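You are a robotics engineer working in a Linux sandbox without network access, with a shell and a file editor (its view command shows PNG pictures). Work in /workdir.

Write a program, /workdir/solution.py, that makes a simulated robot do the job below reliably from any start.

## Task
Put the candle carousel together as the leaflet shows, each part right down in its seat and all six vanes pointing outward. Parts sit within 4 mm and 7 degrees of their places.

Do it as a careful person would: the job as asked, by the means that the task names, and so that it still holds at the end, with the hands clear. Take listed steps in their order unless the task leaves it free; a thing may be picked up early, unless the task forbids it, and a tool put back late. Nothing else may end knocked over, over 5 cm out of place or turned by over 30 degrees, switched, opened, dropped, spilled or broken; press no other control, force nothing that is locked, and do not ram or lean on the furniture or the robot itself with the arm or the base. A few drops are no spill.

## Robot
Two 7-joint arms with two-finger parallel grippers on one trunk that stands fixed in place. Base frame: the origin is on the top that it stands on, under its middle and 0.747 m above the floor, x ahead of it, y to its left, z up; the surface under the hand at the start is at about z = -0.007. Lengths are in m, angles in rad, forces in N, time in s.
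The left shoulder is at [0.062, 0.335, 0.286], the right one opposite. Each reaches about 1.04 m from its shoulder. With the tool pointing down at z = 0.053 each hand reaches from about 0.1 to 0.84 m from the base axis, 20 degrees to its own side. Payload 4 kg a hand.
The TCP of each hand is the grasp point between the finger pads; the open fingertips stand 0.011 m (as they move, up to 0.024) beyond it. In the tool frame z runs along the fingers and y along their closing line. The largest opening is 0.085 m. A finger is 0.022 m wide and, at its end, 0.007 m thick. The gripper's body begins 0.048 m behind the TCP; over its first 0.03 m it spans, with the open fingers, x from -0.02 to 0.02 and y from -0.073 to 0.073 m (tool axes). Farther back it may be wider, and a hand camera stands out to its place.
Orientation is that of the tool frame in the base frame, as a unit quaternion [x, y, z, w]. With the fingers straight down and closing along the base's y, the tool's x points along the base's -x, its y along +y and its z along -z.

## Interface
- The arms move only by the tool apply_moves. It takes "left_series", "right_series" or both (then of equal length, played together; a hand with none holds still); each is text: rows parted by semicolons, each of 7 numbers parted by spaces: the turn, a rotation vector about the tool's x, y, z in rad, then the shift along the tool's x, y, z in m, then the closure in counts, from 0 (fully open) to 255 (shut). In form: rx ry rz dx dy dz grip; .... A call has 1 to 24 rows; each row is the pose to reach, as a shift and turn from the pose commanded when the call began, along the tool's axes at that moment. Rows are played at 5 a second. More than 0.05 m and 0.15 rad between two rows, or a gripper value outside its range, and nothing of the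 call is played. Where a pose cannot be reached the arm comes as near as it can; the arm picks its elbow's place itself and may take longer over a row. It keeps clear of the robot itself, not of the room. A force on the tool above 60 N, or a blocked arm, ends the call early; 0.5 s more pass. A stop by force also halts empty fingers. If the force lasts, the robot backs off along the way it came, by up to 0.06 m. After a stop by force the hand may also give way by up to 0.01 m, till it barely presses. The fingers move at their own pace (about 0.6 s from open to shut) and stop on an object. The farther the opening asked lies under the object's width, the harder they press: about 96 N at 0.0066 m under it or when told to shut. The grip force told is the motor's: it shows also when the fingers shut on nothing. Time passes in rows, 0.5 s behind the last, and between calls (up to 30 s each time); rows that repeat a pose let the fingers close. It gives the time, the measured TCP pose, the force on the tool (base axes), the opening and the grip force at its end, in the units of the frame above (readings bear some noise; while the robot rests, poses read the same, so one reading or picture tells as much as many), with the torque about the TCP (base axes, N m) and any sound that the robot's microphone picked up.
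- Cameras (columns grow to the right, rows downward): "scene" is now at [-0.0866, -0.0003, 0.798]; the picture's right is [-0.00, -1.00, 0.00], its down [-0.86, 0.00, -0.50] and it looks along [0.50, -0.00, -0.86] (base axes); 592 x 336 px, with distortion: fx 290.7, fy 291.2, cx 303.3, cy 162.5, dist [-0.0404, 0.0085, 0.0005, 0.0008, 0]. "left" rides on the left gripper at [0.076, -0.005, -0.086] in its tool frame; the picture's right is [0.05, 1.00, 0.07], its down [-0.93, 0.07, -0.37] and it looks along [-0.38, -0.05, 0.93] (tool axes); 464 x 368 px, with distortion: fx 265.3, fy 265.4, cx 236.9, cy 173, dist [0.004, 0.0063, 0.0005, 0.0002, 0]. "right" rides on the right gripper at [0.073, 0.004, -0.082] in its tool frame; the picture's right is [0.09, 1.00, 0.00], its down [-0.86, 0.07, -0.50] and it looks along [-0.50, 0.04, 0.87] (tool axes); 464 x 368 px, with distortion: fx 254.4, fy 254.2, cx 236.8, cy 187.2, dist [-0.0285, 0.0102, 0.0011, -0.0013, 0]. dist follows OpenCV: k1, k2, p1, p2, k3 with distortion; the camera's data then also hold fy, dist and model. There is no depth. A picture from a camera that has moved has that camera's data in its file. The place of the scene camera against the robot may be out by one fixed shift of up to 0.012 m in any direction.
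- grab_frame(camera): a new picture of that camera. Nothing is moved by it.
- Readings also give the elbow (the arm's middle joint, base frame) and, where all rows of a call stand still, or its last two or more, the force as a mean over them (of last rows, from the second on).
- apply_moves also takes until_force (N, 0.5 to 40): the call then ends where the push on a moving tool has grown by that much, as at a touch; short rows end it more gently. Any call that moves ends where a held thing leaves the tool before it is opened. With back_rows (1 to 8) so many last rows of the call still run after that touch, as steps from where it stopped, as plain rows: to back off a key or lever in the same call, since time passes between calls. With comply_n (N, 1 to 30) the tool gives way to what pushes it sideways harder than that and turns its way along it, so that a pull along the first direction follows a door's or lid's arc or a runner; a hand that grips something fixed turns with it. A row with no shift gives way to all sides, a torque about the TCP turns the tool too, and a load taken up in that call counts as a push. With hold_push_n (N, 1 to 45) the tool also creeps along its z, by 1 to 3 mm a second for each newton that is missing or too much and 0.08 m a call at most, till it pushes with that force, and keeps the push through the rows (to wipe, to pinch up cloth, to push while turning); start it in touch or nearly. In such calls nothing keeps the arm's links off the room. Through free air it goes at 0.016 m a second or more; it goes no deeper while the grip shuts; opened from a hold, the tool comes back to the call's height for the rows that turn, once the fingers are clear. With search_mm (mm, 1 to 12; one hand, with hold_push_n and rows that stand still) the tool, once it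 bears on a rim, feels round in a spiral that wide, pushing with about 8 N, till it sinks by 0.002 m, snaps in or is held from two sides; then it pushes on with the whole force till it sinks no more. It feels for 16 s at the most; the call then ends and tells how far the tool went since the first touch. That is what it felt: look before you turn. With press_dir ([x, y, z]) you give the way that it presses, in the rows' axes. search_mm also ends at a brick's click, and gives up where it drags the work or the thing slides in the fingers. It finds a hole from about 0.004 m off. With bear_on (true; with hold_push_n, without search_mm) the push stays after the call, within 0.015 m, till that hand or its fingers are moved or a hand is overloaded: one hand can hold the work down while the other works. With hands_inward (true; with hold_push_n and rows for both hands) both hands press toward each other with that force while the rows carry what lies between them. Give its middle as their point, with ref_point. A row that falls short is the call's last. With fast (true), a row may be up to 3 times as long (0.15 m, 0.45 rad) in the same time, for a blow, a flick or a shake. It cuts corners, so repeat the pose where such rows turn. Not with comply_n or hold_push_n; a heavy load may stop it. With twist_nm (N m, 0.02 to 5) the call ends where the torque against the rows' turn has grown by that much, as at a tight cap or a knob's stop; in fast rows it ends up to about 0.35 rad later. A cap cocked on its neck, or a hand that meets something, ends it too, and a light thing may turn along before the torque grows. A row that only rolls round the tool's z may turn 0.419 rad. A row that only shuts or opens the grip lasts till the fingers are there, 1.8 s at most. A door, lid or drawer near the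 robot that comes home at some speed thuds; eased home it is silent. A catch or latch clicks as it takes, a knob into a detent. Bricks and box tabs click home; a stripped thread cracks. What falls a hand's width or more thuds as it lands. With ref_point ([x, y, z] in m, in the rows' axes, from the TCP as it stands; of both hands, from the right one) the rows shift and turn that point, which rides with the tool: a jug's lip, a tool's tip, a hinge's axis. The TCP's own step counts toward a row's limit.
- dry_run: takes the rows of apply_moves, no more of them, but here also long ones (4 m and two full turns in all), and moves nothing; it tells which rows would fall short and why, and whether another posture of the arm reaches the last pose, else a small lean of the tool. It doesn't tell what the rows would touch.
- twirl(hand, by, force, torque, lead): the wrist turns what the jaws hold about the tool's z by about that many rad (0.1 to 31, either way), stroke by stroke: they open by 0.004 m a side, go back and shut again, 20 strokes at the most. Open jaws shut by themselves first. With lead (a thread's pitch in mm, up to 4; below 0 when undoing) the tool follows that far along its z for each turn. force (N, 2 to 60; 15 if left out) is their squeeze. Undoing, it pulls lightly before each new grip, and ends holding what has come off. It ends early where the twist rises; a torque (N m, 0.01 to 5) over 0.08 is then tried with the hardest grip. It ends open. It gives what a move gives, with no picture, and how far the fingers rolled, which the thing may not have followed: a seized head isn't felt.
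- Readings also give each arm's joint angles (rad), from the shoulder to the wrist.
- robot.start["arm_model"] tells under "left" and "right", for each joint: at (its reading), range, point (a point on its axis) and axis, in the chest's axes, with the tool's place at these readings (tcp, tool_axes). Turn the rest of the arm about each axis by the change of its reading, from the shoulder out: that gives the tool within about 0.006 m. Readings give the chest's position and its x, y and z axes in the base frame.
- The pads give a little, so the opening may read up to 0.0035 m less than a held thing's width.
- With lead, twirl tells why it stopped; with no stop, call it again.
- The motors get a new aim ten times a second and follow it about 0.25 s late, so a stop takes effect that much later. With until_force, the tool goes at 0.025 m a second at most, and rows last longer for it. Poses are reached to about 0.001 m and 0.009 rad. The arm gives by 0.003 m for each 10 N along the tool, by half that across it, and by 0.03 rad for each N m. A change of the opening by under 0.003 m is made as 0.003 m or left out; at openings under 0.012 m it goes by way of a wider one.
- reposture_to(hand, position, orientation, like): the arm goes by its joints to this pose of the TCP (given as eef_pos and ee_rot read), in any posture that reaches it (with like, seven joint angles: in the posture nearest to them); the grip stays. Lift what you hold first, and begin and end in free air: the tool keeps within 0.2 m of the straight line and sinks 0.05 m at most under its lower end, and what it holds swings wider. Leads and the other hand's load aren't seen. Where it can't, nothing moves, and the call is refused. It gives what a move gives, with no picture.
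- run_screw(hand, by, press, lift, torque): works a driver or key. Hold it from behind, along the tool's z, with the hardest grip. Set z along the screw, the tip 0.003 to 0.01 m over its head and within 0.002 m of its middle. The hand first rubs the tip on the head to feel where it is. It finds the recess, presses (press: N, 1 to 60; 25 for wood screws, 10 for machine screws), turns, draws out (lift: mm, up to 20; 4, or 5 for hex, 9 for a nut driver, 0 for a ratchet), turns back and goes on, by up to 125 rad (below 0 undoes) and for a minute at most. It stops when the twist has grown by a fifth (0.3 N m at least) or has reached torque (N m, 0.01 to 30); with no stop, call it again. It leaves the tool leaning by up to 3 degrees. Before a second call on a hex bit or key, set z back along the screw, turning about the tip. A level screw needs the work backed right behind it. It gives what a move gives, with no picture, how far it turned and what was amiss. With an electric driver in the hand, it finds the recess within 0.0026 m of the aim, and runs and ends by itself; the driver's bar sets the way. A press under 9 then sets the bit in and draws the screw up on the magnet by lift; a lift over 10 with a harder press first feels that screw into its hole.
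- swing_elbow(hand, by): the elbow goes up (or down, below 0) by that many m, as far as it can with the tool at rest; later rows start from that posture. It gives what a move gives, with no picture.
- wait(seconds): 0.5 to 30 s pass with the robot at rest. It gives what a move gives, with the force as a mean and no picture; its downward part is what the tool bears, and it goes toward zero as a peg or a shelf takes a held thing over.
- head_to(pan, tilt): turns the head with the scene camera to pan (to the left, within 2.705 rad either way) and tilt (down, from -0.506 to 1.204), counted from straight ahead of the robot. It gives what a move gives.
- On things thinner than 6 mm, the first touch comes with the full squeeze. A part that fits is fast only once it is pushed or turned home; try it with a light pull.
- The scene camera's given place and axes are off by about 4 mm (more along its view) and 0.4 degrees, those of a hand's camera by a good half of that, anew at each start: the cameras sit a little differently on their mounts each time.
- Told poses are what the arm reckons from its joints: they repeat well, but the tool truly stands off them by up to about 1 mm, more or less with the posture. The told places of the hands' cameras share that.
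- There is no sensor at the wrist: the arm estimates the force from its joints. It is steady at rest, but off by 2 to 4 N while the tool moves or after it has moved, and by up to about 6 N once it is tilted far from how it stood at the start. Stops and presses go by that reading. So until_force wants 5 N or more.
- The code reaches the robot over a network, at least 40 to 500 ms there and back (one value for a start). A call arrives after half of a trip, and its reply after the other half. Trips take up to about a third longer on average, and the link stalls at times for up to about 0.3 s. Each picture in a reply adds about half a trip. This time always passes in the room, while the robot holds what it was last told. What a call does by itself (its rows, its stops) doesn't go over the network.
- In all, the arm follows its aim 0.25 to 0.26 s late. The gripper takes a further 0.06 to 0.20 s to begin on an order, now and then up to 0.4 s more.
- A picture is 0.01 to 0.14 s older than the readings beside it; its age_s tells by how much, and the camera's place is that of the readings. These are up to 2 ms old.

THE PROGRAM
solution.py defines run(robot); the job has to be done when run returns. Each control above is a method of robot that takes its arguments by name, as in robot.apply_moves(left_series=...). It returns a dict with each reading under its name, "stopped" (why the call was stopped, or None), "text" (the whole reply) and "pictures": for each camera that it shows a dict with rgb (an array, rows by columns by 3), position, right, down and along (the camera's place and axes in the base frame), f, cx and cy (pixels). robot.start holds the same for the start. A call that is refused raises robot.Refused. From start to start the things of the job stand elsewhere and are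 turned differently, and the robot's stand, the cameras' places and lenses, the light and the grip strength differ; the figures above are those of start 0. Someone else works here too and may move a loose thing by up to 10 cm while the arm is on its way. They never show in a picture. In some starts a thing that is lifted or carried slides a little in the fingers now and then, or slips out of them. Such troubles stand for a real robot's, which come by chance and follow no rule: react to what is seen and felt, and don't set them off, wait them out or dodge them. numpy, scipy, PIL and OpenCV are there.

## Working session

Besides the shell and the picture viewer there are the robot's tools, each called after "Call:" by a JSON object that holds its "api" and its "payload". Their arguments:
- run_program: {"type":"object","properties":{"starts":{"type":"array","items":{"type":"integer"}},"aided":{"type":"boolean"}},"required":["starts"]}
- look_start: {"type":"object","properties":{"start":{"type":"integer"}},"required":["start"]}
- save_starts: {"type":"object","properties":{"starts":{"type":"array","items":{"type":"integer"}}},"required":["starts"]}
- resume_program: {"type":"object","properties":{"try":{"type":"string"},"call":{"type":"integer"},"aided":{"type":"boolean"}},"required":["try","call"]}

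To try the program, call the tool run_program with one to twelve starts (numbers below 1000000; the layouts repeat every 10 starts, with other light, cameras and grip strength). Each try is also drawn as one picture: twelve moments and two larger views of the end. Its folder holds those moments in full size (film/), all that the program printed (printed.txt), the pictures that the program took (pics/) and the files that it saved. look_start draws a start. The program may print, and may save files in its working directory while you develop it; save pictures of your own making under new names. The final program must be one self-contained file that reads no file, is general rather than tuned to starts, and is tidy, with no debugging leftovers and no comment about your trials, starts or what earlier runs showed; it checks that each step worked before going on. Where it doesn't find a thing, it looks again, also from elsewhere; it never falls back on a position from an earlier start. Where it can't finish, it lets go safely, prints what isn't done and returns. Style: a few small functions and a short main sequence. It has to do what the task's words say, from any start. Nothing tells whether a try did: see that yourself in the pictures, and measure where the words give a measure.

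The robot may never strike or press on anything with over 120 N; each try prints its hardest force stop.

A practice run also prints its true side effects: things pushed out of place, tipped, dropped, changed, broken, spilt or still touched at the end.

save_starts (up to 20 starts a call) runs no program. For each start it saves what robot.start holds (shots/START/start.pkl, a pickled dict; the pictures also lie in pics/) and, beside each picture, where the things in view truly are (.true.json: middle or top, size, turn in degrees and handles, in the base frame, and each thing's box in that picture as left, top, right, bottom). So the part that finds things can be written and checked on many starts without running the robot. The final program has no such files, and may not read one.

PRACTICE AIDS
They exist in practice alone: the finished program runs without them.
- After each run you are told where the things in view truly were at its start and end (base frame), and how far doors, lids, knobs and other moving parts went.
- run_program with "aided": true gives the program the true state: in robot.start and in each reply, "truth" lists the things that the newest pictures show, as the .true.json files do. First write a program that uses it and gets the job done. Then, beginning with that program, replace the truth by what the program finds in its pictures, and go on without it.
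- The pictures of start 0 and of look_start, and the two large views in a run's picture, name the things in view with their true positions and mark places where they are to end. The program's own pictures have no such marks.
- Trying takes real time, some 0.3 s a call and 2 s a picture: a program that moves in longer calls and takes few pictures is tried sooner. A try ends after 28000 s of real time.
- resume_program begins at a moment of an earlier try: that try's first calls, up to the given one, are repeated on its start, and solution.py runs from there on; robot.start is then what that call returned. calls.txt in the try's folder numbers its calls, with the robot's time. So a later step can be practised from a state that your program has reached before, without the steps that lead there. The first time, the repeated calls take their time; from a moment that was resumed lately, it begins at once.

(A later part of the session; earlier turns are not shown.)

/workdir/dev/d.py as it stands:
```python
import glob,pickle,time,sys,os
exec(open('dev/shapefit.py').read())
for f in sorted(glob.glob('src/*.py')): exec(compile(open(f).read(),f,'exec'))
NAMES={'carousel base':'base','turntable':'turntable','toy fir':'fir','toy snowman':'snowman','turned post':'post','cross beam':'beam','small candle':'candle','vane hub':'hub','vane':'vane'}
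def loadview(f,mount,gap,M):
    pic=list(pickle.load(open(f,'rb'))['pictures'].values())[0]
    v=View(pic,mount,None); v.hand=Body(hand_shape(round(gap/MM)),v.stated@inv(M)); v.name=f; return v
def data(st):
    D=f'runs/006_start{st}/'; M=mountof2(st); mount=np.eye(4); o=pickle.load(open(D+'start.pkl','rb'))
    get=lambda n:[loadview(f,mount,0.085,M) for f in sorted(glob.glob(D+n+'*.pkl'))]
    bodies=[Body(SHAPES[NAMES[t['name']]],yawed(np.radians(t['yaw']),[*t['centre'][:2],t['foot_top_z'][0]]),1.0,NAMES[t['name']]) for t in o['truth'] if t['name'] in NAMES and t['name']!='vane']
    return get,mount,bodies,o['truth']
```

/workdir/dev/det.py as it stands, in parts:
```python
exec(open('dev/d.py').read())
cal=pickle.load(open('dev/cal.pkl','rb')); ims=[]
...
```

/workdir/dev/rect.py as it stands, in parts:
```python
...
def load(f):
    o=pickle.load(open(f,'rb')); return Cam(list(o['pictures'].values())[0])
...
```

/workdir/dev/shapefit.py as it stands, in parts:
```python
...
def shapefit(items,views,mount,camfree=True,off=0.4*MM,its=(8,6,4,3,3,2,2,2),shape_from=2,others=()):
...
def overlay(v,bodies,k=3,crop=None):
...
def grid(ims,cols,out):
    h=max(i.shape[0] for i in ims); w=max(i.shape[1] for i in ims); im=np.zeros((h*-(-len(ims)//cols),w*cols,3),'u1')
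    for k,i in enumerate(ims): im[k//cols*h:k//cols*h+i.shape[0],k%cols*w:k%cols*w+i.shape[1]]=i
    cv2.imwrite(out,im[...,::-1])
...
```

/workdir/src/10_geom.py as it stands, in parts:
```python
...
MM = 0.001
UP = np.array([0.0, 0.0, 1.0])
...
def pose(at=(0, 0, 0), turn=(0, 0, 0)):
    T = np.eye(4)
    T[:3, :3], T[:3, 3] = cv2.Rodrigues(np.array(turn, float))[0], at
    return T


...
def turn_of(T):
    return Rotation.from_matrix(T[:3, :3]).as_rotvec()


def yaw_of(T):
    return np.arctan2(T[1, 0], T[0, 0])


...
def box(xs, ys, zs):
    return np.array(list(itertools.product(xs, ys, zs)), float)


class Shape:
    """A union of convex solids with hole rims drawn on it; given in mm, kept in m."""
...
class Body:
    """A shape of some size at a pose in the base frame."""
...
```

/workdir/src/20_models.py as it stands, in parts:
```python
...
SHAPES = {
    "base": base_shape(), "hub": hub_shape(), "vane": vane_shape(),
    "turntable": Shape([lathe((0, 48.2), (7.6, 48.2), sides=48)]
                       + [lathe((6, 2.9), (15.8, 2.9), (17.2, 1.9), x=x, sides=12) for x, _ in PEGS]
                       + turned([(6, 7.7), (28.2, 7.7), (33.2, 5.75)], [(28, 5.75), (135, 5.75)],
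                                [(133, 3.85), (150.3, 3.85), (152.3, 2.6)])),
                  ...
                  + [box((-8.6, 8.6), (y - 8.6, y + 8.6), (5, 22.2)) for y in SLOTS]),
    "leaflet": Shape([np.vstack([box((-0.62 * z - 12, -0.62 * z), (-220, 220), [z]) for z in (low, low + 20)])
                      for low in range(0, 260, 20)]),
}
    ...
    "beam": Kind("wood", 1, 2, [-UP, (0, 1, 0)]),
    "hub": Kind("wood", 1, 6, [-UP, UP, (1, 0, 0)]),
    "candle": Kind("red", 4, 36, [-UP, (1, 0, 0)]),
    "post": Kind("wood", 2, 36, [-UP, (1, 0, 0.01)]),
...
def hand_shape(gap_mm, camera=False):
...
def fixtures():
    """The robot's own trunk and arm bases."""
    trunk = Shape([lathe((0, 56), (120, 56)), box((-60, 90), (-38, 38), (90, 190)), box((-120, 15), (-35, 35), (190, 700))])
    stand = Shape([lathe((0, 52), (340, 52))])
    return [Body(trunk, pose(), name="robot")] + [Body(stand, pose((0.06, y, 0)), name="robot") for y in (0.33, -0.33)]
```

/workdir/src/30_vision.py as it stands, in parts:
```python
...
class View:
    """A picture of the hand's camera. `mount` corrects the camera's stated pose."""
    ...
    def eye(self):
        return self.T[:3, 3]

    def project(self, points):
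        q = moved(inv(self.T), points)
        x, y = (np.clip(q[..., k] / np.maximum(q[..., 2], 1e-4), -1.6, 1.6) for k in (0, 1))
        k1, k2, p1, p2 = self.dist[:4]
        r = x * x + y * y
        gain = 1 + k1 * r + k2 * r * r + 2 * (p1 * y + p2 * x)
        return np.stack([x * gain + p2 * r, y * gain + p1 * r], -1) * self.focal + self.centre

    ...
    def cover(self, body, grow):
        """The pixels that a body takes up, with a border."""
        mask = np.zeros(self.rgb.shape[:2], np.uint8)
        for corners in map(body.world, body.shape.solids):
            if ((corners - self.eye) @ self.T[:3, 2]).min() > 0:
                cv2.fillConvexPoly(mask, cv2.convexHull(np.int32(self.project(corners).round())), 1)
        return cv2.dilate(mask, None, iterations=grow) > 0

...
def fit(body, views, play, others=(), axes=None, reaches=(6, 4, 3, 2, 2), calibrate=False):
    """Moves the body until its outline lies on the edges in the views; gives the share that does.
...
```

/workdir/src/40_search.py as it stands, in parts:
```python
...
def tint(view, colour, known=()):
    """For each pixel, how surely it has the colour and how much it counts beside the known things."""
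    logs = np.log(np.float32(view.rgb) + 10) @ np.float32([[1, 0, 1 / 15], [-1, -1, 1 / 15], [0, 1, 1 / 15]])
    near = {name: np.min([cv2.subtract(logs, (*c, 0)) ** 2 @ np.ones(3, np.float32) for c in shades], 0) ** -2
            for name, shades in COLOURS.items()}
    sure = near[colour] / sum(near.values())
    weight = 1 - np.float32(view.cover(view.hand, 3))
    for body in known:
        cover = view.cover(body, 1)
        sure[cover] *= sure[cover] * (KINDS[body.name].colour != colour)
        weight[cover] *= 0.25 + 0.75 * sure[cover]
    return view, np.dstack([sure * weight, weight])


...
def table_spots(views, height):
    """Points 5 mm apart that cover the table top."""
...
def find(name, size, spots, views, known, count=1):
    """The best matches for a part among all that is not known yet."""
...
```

View /workdir/runs/008_start31/film.png

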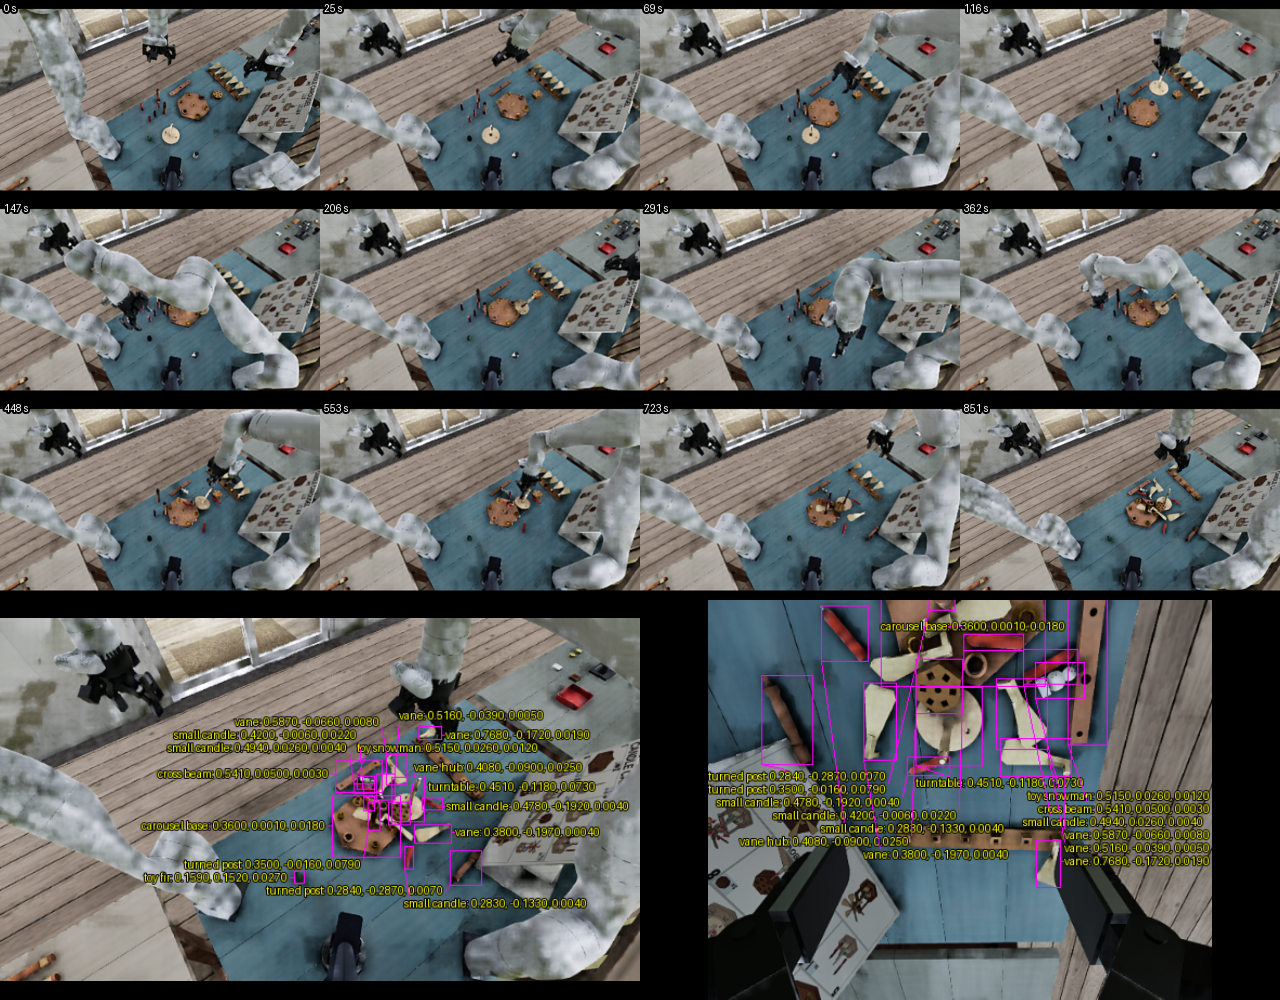

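```bash
cd /workdir && cat dev/shapefit.py | head -60; ls runs/008_start32 | head -20; du -sh runs
```

```text
import pickle,glob,json
from scipy.spatial import cKDTree
exec(open('src/10_geom.py').read()); exec(open('src/30_vision.py').read())
np.set_printoptions(precision=2,suppress=True,linewidth=200)
def hand_shape(gap):
    g=gap/MM/2; tip=24-13*(gap/0.085)**2
    pad=box((-12.5,12.5),(g-.5,g+9),(tip-40,tip+1.5)); link=np.vstack([box((-10,10),(g+5,g+16),(tip-4,)),box((-21,21),(g+3,g+35),(tip-40,)),box((-21,21),(3,73),(-60,))])
    return Shape([s*[1,m,1] for s in (pad,link) for m in (1,-1)]+[box((-22,22),(-73,73),(-80,-46))])
def loadview(f,mount,gap,M):
    pic=list(pickle.load(open(f,'rb'))['pictures'].values())[0]
    v=View(pic,mount,None); v.hand=Body(hand_shape(gap),v.stated@inv(M)); v.name=f; return v
def mountof(st,side):
    o=pickle.load(open(f'shots/{st}/start.pkl','rb')); v=View(o['pictures'][side],np.eye(4),None)
    return inv(pose(o[side+'_eef_pos'],Rotation.from_quat(o[side+'_ee_rot']).as_rotvec()))@v.stated
def shapefit(items,views,mount,camfree=True,off=0.4*MM,its=(8,6,4,3,3,2,2,2),shape_from=2,others=()):
    # items: list of (maker, params, freekeys, [(Body, sigma6)])
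    bodies=[b for it in items for b,_ in it[3]]; V=len(views); offs=np.zeros((V,3)); st0=[v.stated.copy() for v in views]; cam=np.zeros(7); f0=[v.focal.copy() for v in views]
    for n,reach in enumerate(its):
        sig=[*([3*MM]*3+[0.005]*3+[0.003] if camfree else [1e-8]*7),*[off]*(3*V)]; cur=[*cam,*offs.ravel()]; idx=[]
        for mk,P,keys,bs in items:
            k0=len(sig); sig+=[1.0 if n>=shape_from else 1e-6]*len(keys); b0=len(sig)
            for b,s in bs: sig+=list(np.array(s)+1e-8)
            idx.append((k0,b0))
        N=len(sig); cur=np.r_[cur,np.zeros(N-len(cur))]; H=np.diag(1/np.array(sig)**2); g=-H@cur; rs=[]
        for (mk,P,keys,bs),(k0,b0) in zip(items,idx):
            sh=mk(**P); alt=[mk(**{**P,k:P[k]+0.01}).marks for k in keys]; trees=[cKDTree(a) for a in alt]
            for j,(b,s) in enumerate(bs):
                b.shape=sh
                for vi,v in enumerate(views):
                    pts,nrm,gain=v.outline(b,bodies+list(others))
                    if len(pts)<5: continue
                    r,w=v.nearest_edges(v.project(pts),nrm,reach); G=np.einsum('nkj,nj->nk',gain,nrm); w=w/(1+(r/(reach/4))**2)**2
                    J=np.zeros((len(r),N)); R=v.T[:3,:3]; J[:,:3]=-G@R; J[:,3:6]=-np.cross(pts-v.eye,G)@R; J[:,6]=((v.project(pts)-v.centre)*nrm).sum(1); J[:,7+3*vi:10+3*vi]=-G
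                    loc=b.local(pts)
                    for k,(a,t) in enumerate(zip(alt,trees)):
                        dd,ii=t.query(loc); J[:,k0+k]=(((a[ii]-loc)@b.T[:3,:3].T)*G).sum(1)/0.01*(dd<.2*MM)
                    J[:,b0+6*j:b0+6*j+3]=G; J[:,b0+6*j+3:b0+6*j+6]=np.cross(pts-b.at,G)
                    H+=J.T@(J*w[:,None]); g+=J.T@(w*r); rs.append(np.abs(r))
        d=np.linalg.solve(H,g); C=np.sqrt(np.diag(inv(H))); cam+=d[:7]; mount[:]=mount@pose(d[:3],d[3:6]); offs+=d[7:7+3*V].reshape(V,3)
        for v,s,o,f in zip(views,st0,offs,f0): v.stated=pose(o)@s; v.focal=f*(1+cam[6])
        for (mk,P,keys,bs),(k0,b0) in zip(items,idx):
            for k,key in enumerate(keys): P[key]+=np.clip(d[k0+k],-1.5,1.5)
            for j,(b,s) in enumerate(bs):
                e=d[b0+6*j:b0+6*j+6]; b.T=pose(b.at+e[:3],e[3:])@pose(-b.at)@b.T; b.shape=mk(**P)
    print('median res',np.median(np.concatenate(rs)),'mount',mount[:3,3]/MM,turn_of(mount)*1000,'f',cam[6]); print('offs rms',np.sqrt((offs**2).mean(0))/MM,np.abs(offs).max(0)/MM)
    for (mk,P,keys,bs),(k0,b0) in zip(items,idx):
        print(mk.__name__,', '.join(f'{k}={P[k]:.2f}' for k in P))
        for b,_ in bs: print('   ',b.at/MM,np.degrees(Rotation.from_matrix(b.T[:3,:3]).as_euler('ZYX')))
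def overlay(v,bodies,k=3,crop=None):
    im=cv2.resize((255*(v.rgb/255)**.75).astype('u1'),None,fx=k,fy=k,interpolation=cv2.INTER_CUBIC); al=[]
    for b in bodies:
        uv=(v.project(v.outline(b,bodies)[0])+.5)*k-.5; al.append(uv)
        for u in uv.round().astype(int): im[u[1],u[0]]=(0,255,255); im[u[1],u[0]+1]=(0,255,255)
    if crop:
        c=np.vstack(al[:1]); c=((c.min(0)+c.max(0))/2).astype(int) if len(c) else np.array(im.shape[1::-1])//2; c=np.clip(c,np.array(crop)//2,np.array(im.shape[1::-1])-np.array(crop)//2)
        im=im[c[1]-crop[1]//2:c[1]+crop[1]//2,c[0]-crop[0]//2:c[0]+crop[0]//2]
    return im
def grid(ims,cols,out):
    h=max(i.shape[0] for i in ims); w=max(i.shape[1] for i in ims); im=np.zeros((h*-(-len(ims)//cols),w*cols,3),'u1')
    for k,i in enumerate(ims): im[k//cols*h:k//cols*h+i.shape[0],k%cols*w:k%cols*w+i.shape[1]]=i
calls.txt
film
film.png
fits.pkl
p001.pkl
p002.pkl
p003.pkl
p004.pkl
p005.pkl
p006.pkl
p007.pkl
p008.pkl
p009.pkl
p010.pkl
p011.pkl
p012.pkl
p013.pkl
p014.pkl
p015.pkl
p016.pkl
585M	runs
```

```bash
cd /workdir && df -h . | tail -1 && cat >> dev/d.py <<'E'
def runview(run,n,mount=None):
    o=pickle.load(open(glob.glob(f'runs/{run}*/')[0]+'p%03d.pkl'%n,'rb'))
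    v=View(o['picture'],o['mount'] if mount is None else mount,Body(hand_shape(round(o['gap']/MM)),o['T'])); v.tool=o['T']; v.gap=o['gap']; v.name=str(n); return v
def runfits(run):
    f=open(glob.glob(f'runs/{run}*/')[0]+'fits.pkl','rb'); out=[]
    while 1:
        try: out.append(pickle.load(f))
        except EOFError: return out
E
cat > dev/show.py <<'E'
# usage: show.py RUN cols k cropw,croph|0 n n n
exec(open('dev/d.py').read())
run,cols,k,crop=sys.argv[1:5]; F=runfits(run); ims=[]
for n in map(int,sys.argv[5:]):
    v=runview(run,n); bs={}
    for f in F:
        if f[0]==n: bs[f[2]]=Body(SHAPES[f[2]],f[3],f[4],f[2])
    bs=list(bs.values())
    c=None if crop=='0' else tuple(map(int,crop.split(',')))
    if c and len(c)==4:
        im=overlay(v,bs,float(k)); K=float(k); im=im[int(c[1]*K):int(c[3]*K),int(c[0]*K):int(c[2]*K)]
    else: im=overlay(v,bs,float(k),c if bs else None)
    im=np.ascontiguousarray(im); cv2.putText(im,str(n),(3,16),0,.6,(255,255,0),2); ims.append(im)
grid(ims,int(cols),'v/s.png')
E
python dev/show.py 008_start32 3 2.5 150,150,320,330 51 52 53 54 66 68
```

```text
/dev/vda        252G  2.1G   80G   3% /
```

View /workdir/v/s.png

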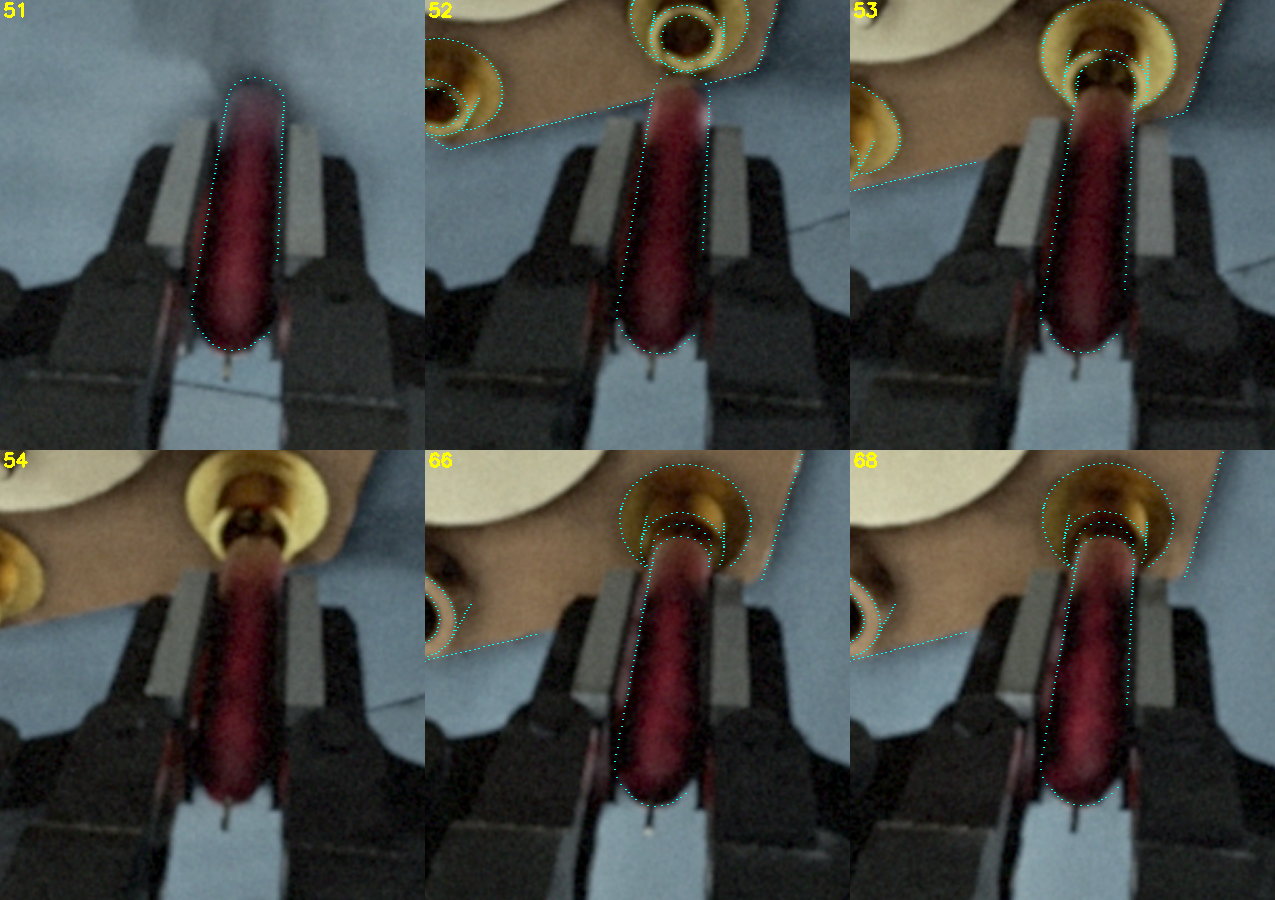

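```bash
cd /workdir && cat > /tmp/a.py <<'E'
exec(open('dev/d.py').read())
ims=[]
for run,ns,p,s in (('008_start32',(6,7,8,33),(0.192,0.190,-0.009),.967),('008_start31',(7,8),(0.124,-0.099,-0.003),1)):
  for n in ns:
    v=runview(run,n); b=Body(SHAPES['snowman'],pose(p),s,'snowman')
    c=(v.project(b.middle)*6).astype(int); im=cv2.resize(v.rgb,None,fx=6,fy=6,interpolation=cv2.INTER_CUBIC); im=np.pad(im,((150,150),(150,150),(0,0)))
    ims+=[im[c[1]:c[1]+300,c[0]:c[0]+300],overlay(v,[b],6,(300,300))]
grid(ims,4,'v/s.png')
E
python /tmp/a.py
```

```text
(no output)
```

View /workdir/v/s.png

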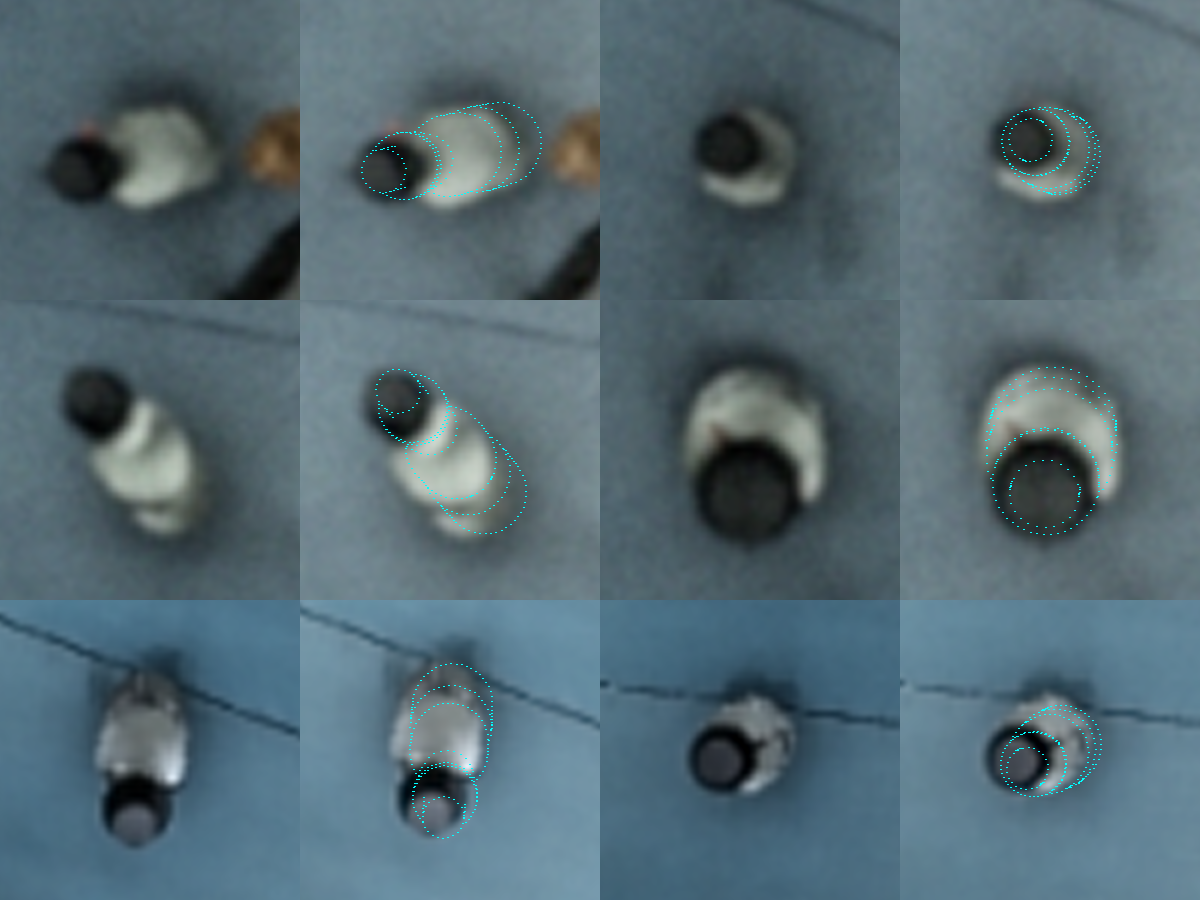

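```bash
cd /workdir && cat > /tmp/a.py <<'E'
exec(open('dev/d.py').read())
run='008_start32'; F=runfits(run); f=[f for f in F if f[2]=='base'][0]
for ns in ([9,10,11,12],list(range(2,13)),[2,5,6,8],[5,9,10,11,12]):
    m=np.eye(4); vs=[runview(run,n,m) for n in ns]; b=Body(SHAPES['base'],f[3],f[4],'base')
    s=fit(b,vs,(9,9,9,0,0,5),reaches=(8,6,4,3,2,2,2),calibrate=True)
    print(ns,round(s,2),b.size,b.at/MM,m[:3,3]/MM,np.degrees(turn_of(m)))
    if len(ns)>6:
        grid([overlay(v,[b],2,(600,480)) for v in vs[-4:]],2,'v/s.png')
        for v in vs:
            c=Body(b.shape,b.T,b.size); s=fit(c,[v],(3,3,3,0,0,5)); print('  ',v.name,round(s,2),(c.at-b.at)/MM)
E
python /tmp/a.py
```

```text
[9, 10, 11, 12] 0.54 0.9605201922138389 [ 389.6  -101.92   -5.75] [ 1.07  0.57 -1.34] [0.13 0.09 0.15]
[2, 3, 4, 5, 6, 7, 8, 9, 10, 11, 12] 0.46 0.9661232668284595 [ 389.58 -101.83   -6.06] [ 0.87  0.49 -2.39] [0.09 0.14 0.08]
   2 0.43 [ 0.42  0.66 -1.16]
   3 0.39 [-0.38  0.19  0.23]
   4 0.36 [ 0.8  -0.49  2.83]
   5 0.41 [ 0.23 -0.14 -0.13]
   6 0.41 [-0.2   0.18 -0.  ]
   7 0.42 [-0.28  0.21  0.18]
   8 0.42 [ 0.27  0.58 -0.62]
   9 0.53 [-0.26  0.06 -0.03]
   10 0.54 [ 0.03  0.07 -0.25]
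   11 0.55 [ 0.02 -0.14  0.02]
   12 0.53 [ 0.25 -0.26  0.2 ]
[2, 5, 6, 8] 0.41 0.9642530149651005 [ 388.72 -102.28   -7.85] [0.91 2.84 0.04] [0.23 0.12 0.07]
[5, 9, 10, 11, 12] 0.51 0.9655686604878071 [ 389.63 -101.87   -6.14] [ 1.01  0.45 -2.2 ] [0.11 0.1  0.05]
```

View /workdir/v/s.png

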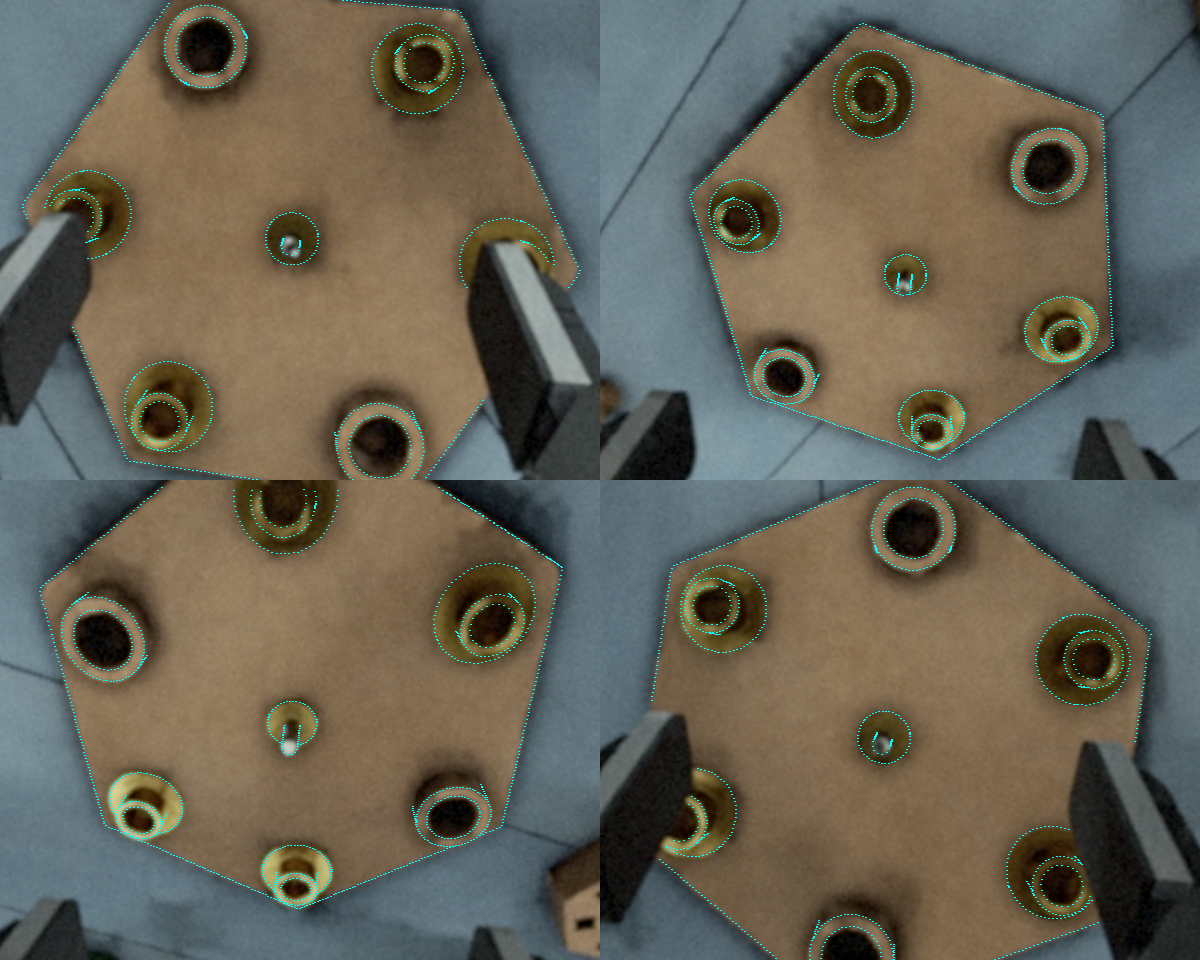

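```bash
cd /workdir && cat > /tmp/a.py <<'E'
exec(open('dev/d.py').read())
run='008_start32'
m=np.eye(4); sv=[runview(run,n,m) for n in range(2,9)]; cl=[runview(run,n,m) for n in range(9,13)]
b=find('base',1.0,table_spots(sv,-0.007),sv,fixtures())[0]; T0=b.T
def p(s): print(round(s,2),round(b.size,4),b.at/MM,m[:3,3]/MM,np.degrees(turn_of(m)))
p(0)
for k in range(1): p(fit(b,sv,(9,9,9,0,0,5),calibrate=True))
for k in range(4): p(fit(b,cl,(9,9,9,0,0,5),reaches=(10,8,6,4,3,2,2),calibrate=True))
print(); m[:]=np.eye(4); b.T=T0; b.size=1
for k in range(3): p(fit(b,sv,(9,9,9,0,0,5),calibrate=True))
for k in range(4): p(fit(b,cl,(9,9,9,0,0,5),reaches=(10,8,6,4,3,2,2),calibrate=True))
print(pickle.load(open('runs/006_start22/start.pkl','rb'))['truth'][:2])
E
python /tmp/a.py
```

```text
0 1.0 [389.21 -99.29 -12.34] [0. 0. 0.] [0. 0. 0.]
0.35 0.9761 [ 391.45 -100.74  -12.66] [ 1.15  0.75 -0.12] [0.3  0.13 0.12]
0.46 0.9674 [ 389.52 -101.83   -8.46] [ 1.12  0.8  -0.27] [0.27 0.1  0.2 ]
0.54 0.9608 [ 389.62 -101.93   -5.79] [ 1.13  0.64 -1.39] [0.16 0.07 0.2 ]
0.54 0.961 [ 389.62 -101.92   -5.74] [ 1.13  0.63 -1.47] [0.15 0.07 0.2 ]
0.54 0.961 [ 389.62 -101.92   -5.75] [ 1.13  0.63 -1.48] [0.15 0.07 0.2 ]

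0.35 0.9761 [ 391.45 -100.74  -12.66] [ 1.15  0.75 -0.12] [0.3  0.13 0.12]
0.39 0.9663 [ 389.71 -102.51   -9.21] [1.95 2.42 0.27] [0.25 0.1  0.14]
0.41 0.964 [ 388.69 -102.44   -8.19] [1.4  3.92 0.4 ] [0.34 0.09 0.08]
0.54 0.9608 [ 389.61 -101.92   -5.83] [ 1.14  0.8  -1.36] [0.19 0.07 0.17]
0.54 0.961 [ 389.62 -101.92   -5.75] [ 1.13  0.64 -1.47] [0.15 0.07 0.19]
0.54 0.961 [ 389.62 -101.92   -5.75] [ 1.13  0.63 -1.48] [0.15 0.07 0.2 ]
0.54 0.961 [ 389.62 -101.92   -5.75] [ 1.13  0.63 -1.48] [0.15 0.07 0.2 ]
[{'name': 'carousel base', 'centre': [0.389, -0.102, 0.014], 'size': [0.197, 0.173, 0.04], 'yaw': 127.0, 'tilt': 0, 'foot_top_z': [-0.006, 0.034]}, {'name': 'turntable', 'centre': [0.198, 0.04, 0.067], 'size': [0.092, 0.092, 0.146], 'yaw': 150.0, 'tilt': 0, 'foot_top_z': [-0.006, 0.14]}]
```

```bash
cd /workdir && cat > /tmp/a.py <<'E'
exec(open('dev/d.py').read())
ims=[]
for run,z,ns in (('008_start32',-.006,(2,3,5)),('008_start31',-.002,(2,3,5))):
    sv=[runview(run,n) for n in range(2,9)]
    r=find('leaflet',1.0,table_spots(sv,z),sv,fixtures()); print([(b.at,np.degrees(yaw_of(b.T)),b.dbg) for b in r])
    ims+=[overlay(sv[n-2],r[:1],1) for n in ns]
grid(ims,3,'v/s.png')
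E
python /tmp/a.py
```

```text
[(array([ 0.53, -0.43, -0.01]), np.float64(47.09030893723942), (np.float64(0.455554693038839), np.float64(0.12040589779206858)))]
[(array([ 0.48, -0.4 , -0.  ]), np.float64(64.14382182857702), (np.float64(0.7262163598450593), np.float64(0.14574515032006372)))]
```

View /workdir/v/s.png

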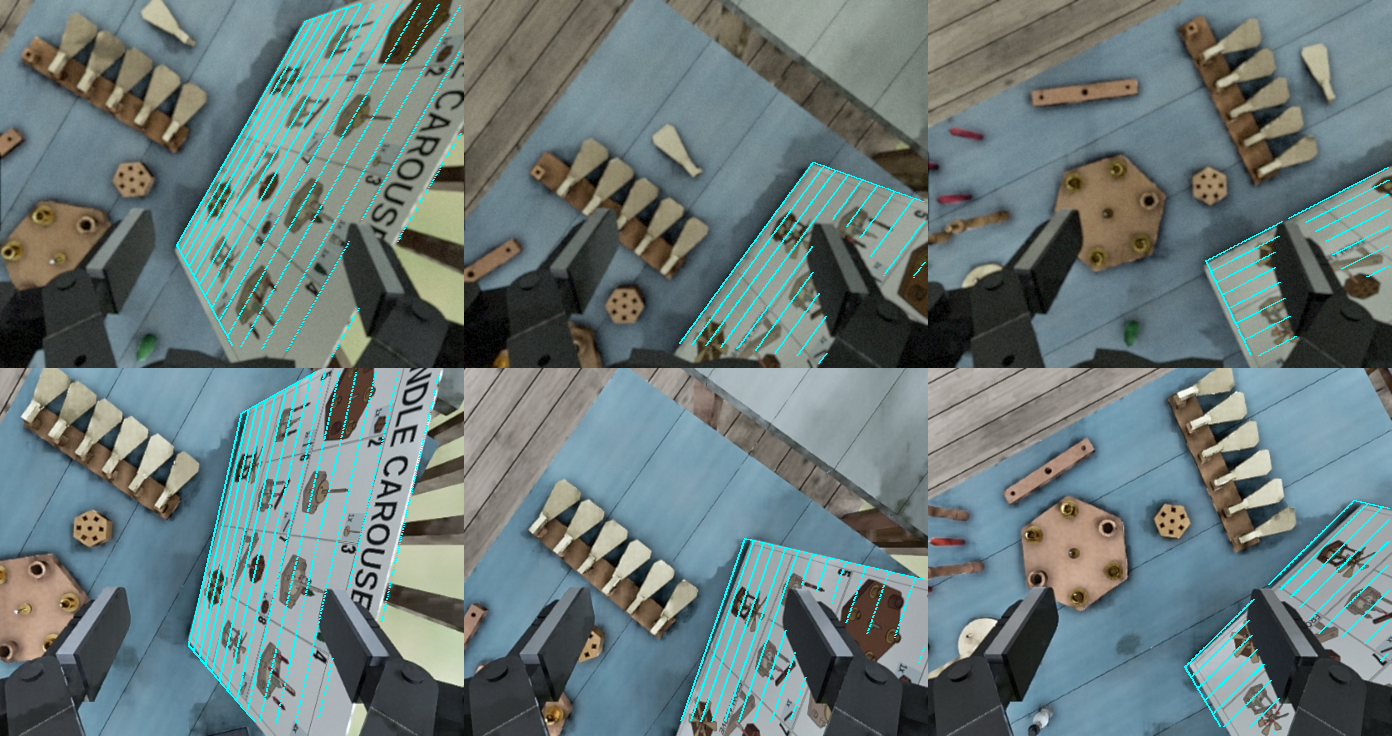

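```bash
cd /workdir && python - <<'E'
import re
def sub(f,a,b):
    s=open(f).read(); assert s.count(a)==1,(f,a,s.count(a)); open(f,'w').write(s.replace(a,b))
sub('src/20_models.py','''Shape([np.vstack([box((-0.62 * z - 12, -0.62 * z), (-220, 220), [z]) for z in (low, low + 20)])
                      for low in range(0, 260, 20)]),''','''Shape([np.vstack([box((-170, 0), (-220, 220), [0]), box([-161], (-220, 220), [260])])]),''')
sub('src/20_models.py','[-UP, UP, (1, 0, 0)]','[-UP, (1, 0, 0)]')
sub('src/40_search.py','''    weight = 1 - np.float32(view.cover(view.hand, 3))
''','''    weight = 1 - np.float32(view.cover(view.hand, 3))
    if colour == "white":
        weight *= np.clip((logs[..., 2] - 0.84) / 0.06, 0.1, 1)
''')
E
cat > dev/sub.py <<'E'
def sub(f,a,b):
    s=open(f).read(); assert s.count(a)==1,(f,a,s.count(a)); open(f,'w').write(s.replace(a,b))
E
cat > /tmp/a.py <<'E'
exec(open('dev/d.py').read())
ims=[]
def mk(w,x,h,b,z): return Shape([np.vstack([box((-b, 0), (-w, w), [z]), box([-x], (-w, w), [h])])])
for run,z,ns in (('008_start32',-.006,(2,3,5)),('008_start31',-.002,(2,3,5))):
    m=np.eye(4); sv=[runview(run,n,m) for n in range(2,9)]
    b=find('base',1.0,table_spots(sv,-0.007),sv,fixtures())[0]
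    for k in range(3): fit(b,sv,(9,9,9,0,0,5),calibrate=True)
    r=find('leaflet',1.0,table_spots(sv,z),sv,fixtures()); print([(b.at,np.degrees(yaw_of(b.T)),b.dbg) for b in r])
    P=dict(w=220.,x=161.,h=260.,b=170.,z=0.)
    shapefit([(mk,P,['w','x','h','b'],[(r[0],[5*MM,5*MM,5*MM,0,0,.05])])],sv,m,camfree=False,its=(10,)*10+(6,)*10+(3,3,2))
    ims+=[overlay(sv[n-2],r[:1],1) for n in ns]
grid(ims,3,'v/s.png')
E
python /tmp/a.py
```

```text
[(array([ 0.4 , -0.54, -0.01]), np.float64(-139.18858939845106), (np.float64(0.23016390472109444), np.float64(0.09401292617320128)))]
median res 1.0 mount [1.4  3.92 0.4 ] [5.87 1.56 1.37] f 1.0719031233442619e-14
offs rms [0.04 0.06 0.02] [0.07 0.12 0.05]
mk w=219.13, x=162.64, h=261.45, b=160.99, z=0.00
    [ 408.83 -537.21   -9.18] [-137.8   -0.     0. ]
[(array([ 0.51, -0.39, -0.  ]), np.float64(59.89000294669896), (np.float64(0.6693838869206117), np.float64(0.116033326784073)))]
median res 0.6671601235866547 mount [0.77 2.31 0.26] [ 2.76  4.9  -3.2 ] f -1.937540881386503e-15
offs rms [0.41 0.45 0.11] [0.88 0.86 0.23]
mk w=213.71, x=155.61, h=265.98, b=172.58, z=0.00
    [ 496.87 -399.79  -17.89] [61.65  0.    0.  ]
```

View /workdir/v/s.png

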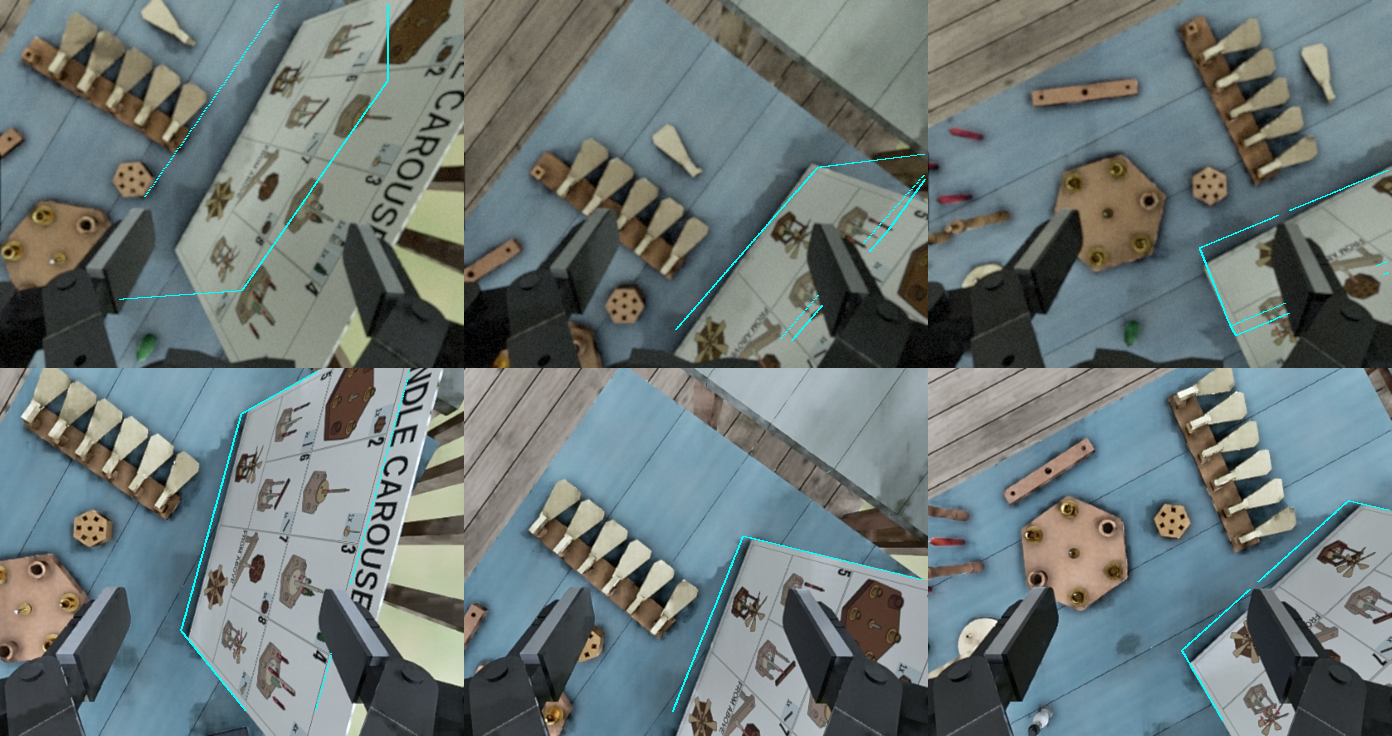

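```bash
cd /workdir && cat dev/det.py dev/col.py; python - <<'E'
exec(open('dev/d.py').read())
c=pickle.load(open('dev/cal.pkl','rb')); print(type(c), list(c)[:3] , c[20] if isinstance(c,dict) else c[0])
E
```

```text
exec(open('dev/d.py').read())
cal=pickle.load(open('dev/cal.pkl','rb')); ims=[]
for st in map(int,sys.argv[1:]):
    get,mount,bodies,truth=data(st); mount[:],size,BT=cal[st]; V=get('survey'); t0=time.time()
    spots=table_spots(V,BT[2,3]); known=fixtures(); print(st,len(spots))
    for n,k in list(KINDS.items())[1:]:
        out=[]; t=time.time(); F=find(n,size,spots,V,known,k.count); known+=F[:k.count]
        for b in F:
            c=b.world((b.shape.corners.min(0)+b.shape.corners.max(0))/2); e=min([np.linalg.norm(c-t_['centre']) for t_ in truth if NAMES.get(t_['name'])==n]+[9])
            out.append(f'{b.dbg[0]:.2f},{b.dbg[1]:.2f} e{e/MM:.0f} t{np.degrees(np.arccos(b.T[2,2].clip(-1,1))):.0f}'.replace('0.','.'))
        print('  ',n,' | '.join(out),f'{time.time()-t:.1f}s')
    ims+=[overlay(V[i],known,1) for i in (1,2,5)]
grid(ims,3,'v/a.png' if int(sys.argv[1])<25 else 'v/b.png')
exec(open('dev/d.py').read())
cal=pickle.load(open('dev/cal.pkl','rb')); S={}
rng=np.random.default_rng(0); core={}
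for n,s in SHAPES.items():
    P=rng.uniform(s.corners.min(0),s.corners.max(0),(20000,3)); d=s.distance(P); core[n]=P[d<max(-2*MM,d.min()*.2)][:200]
plot=np.full((900,1800,3),255,'u1'); COL=dict(table=(0,0,255),base=(255,128,0),turntable=(200,200,0),fir=(0,160,0),snowman=(0,0,0),post=(120,60,0),beam=(255,0,255),candle=(255,0,0),hub=(0,200,200))
for st in range(20,30):
    get,mount,bodies,truth=data(st); mount[:],size,BT=cal[st]; V=get('survey')
    for b in bodies: b.size=size; b.T[2,3]=BT[2,3]
    q=[round(fit(b,V,(3,3,1,0,0,3),bodies,reaches=(2,2,2)),2) for b in bodies]; print(st,*[f'{b.name}:{x}' for b,x in zip(bodies,q)])
    for v in V:
        L=np.log(np.float32(v.rgb)+10); F=np.dstack([L[...,0]-L[...,1],L[...,2]-L[...,1],L.mean(2)]); tb=np.median(F[F[...,1]-F[...,0]>0.2],0); S.setdefault('table',[]).append(tb)
        for b in bodies:
            P=b.world(core[b.name]); P=P[v.shows(P,[o for o in bodies if o is not b])]
            if len(P)>150: uv=v.project(P).round().astype(int); S.setdefault(b.name,[]).append(np.median(F[uv[:,1],uv[:,0]],0)-[0,0,tb[2]])
for n,a in S.items():
    a=np.array(a); print(n,a.mean(0),a.std(0),a.min(0),a.max(0))
    for p in a: cv2.circle(plot,(int(330+p[0]*330),int(450-p[1]*500)),2,COL[n],-1); cv2.circle(plot,(int(1230+p[0]*330),int(450-p[2]*300)),2,COL[n],-1)
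cv2.imwrite('v/a.png',plot[...,::-1])
<class 'dict'> [20, 21, 22] (array([[ 1., -0.,  0.,  0.],
       [ 0.,  1., -0.,  0.],
       [-0.,  0.,  1., -0.],
       [ 0.,  0.,  0.,  1.]]), np.float64(0.9636139663234016), array([[-0.73, -0.68, -0.  ,  0.39],
       [ 0.68, -0.73, -0.  , -0.15],
       [ 0.  , -0.  ,  1.  , -0.01],
       [ 0.  ,  0.  ,  0.  ,  1.  ]]))
```

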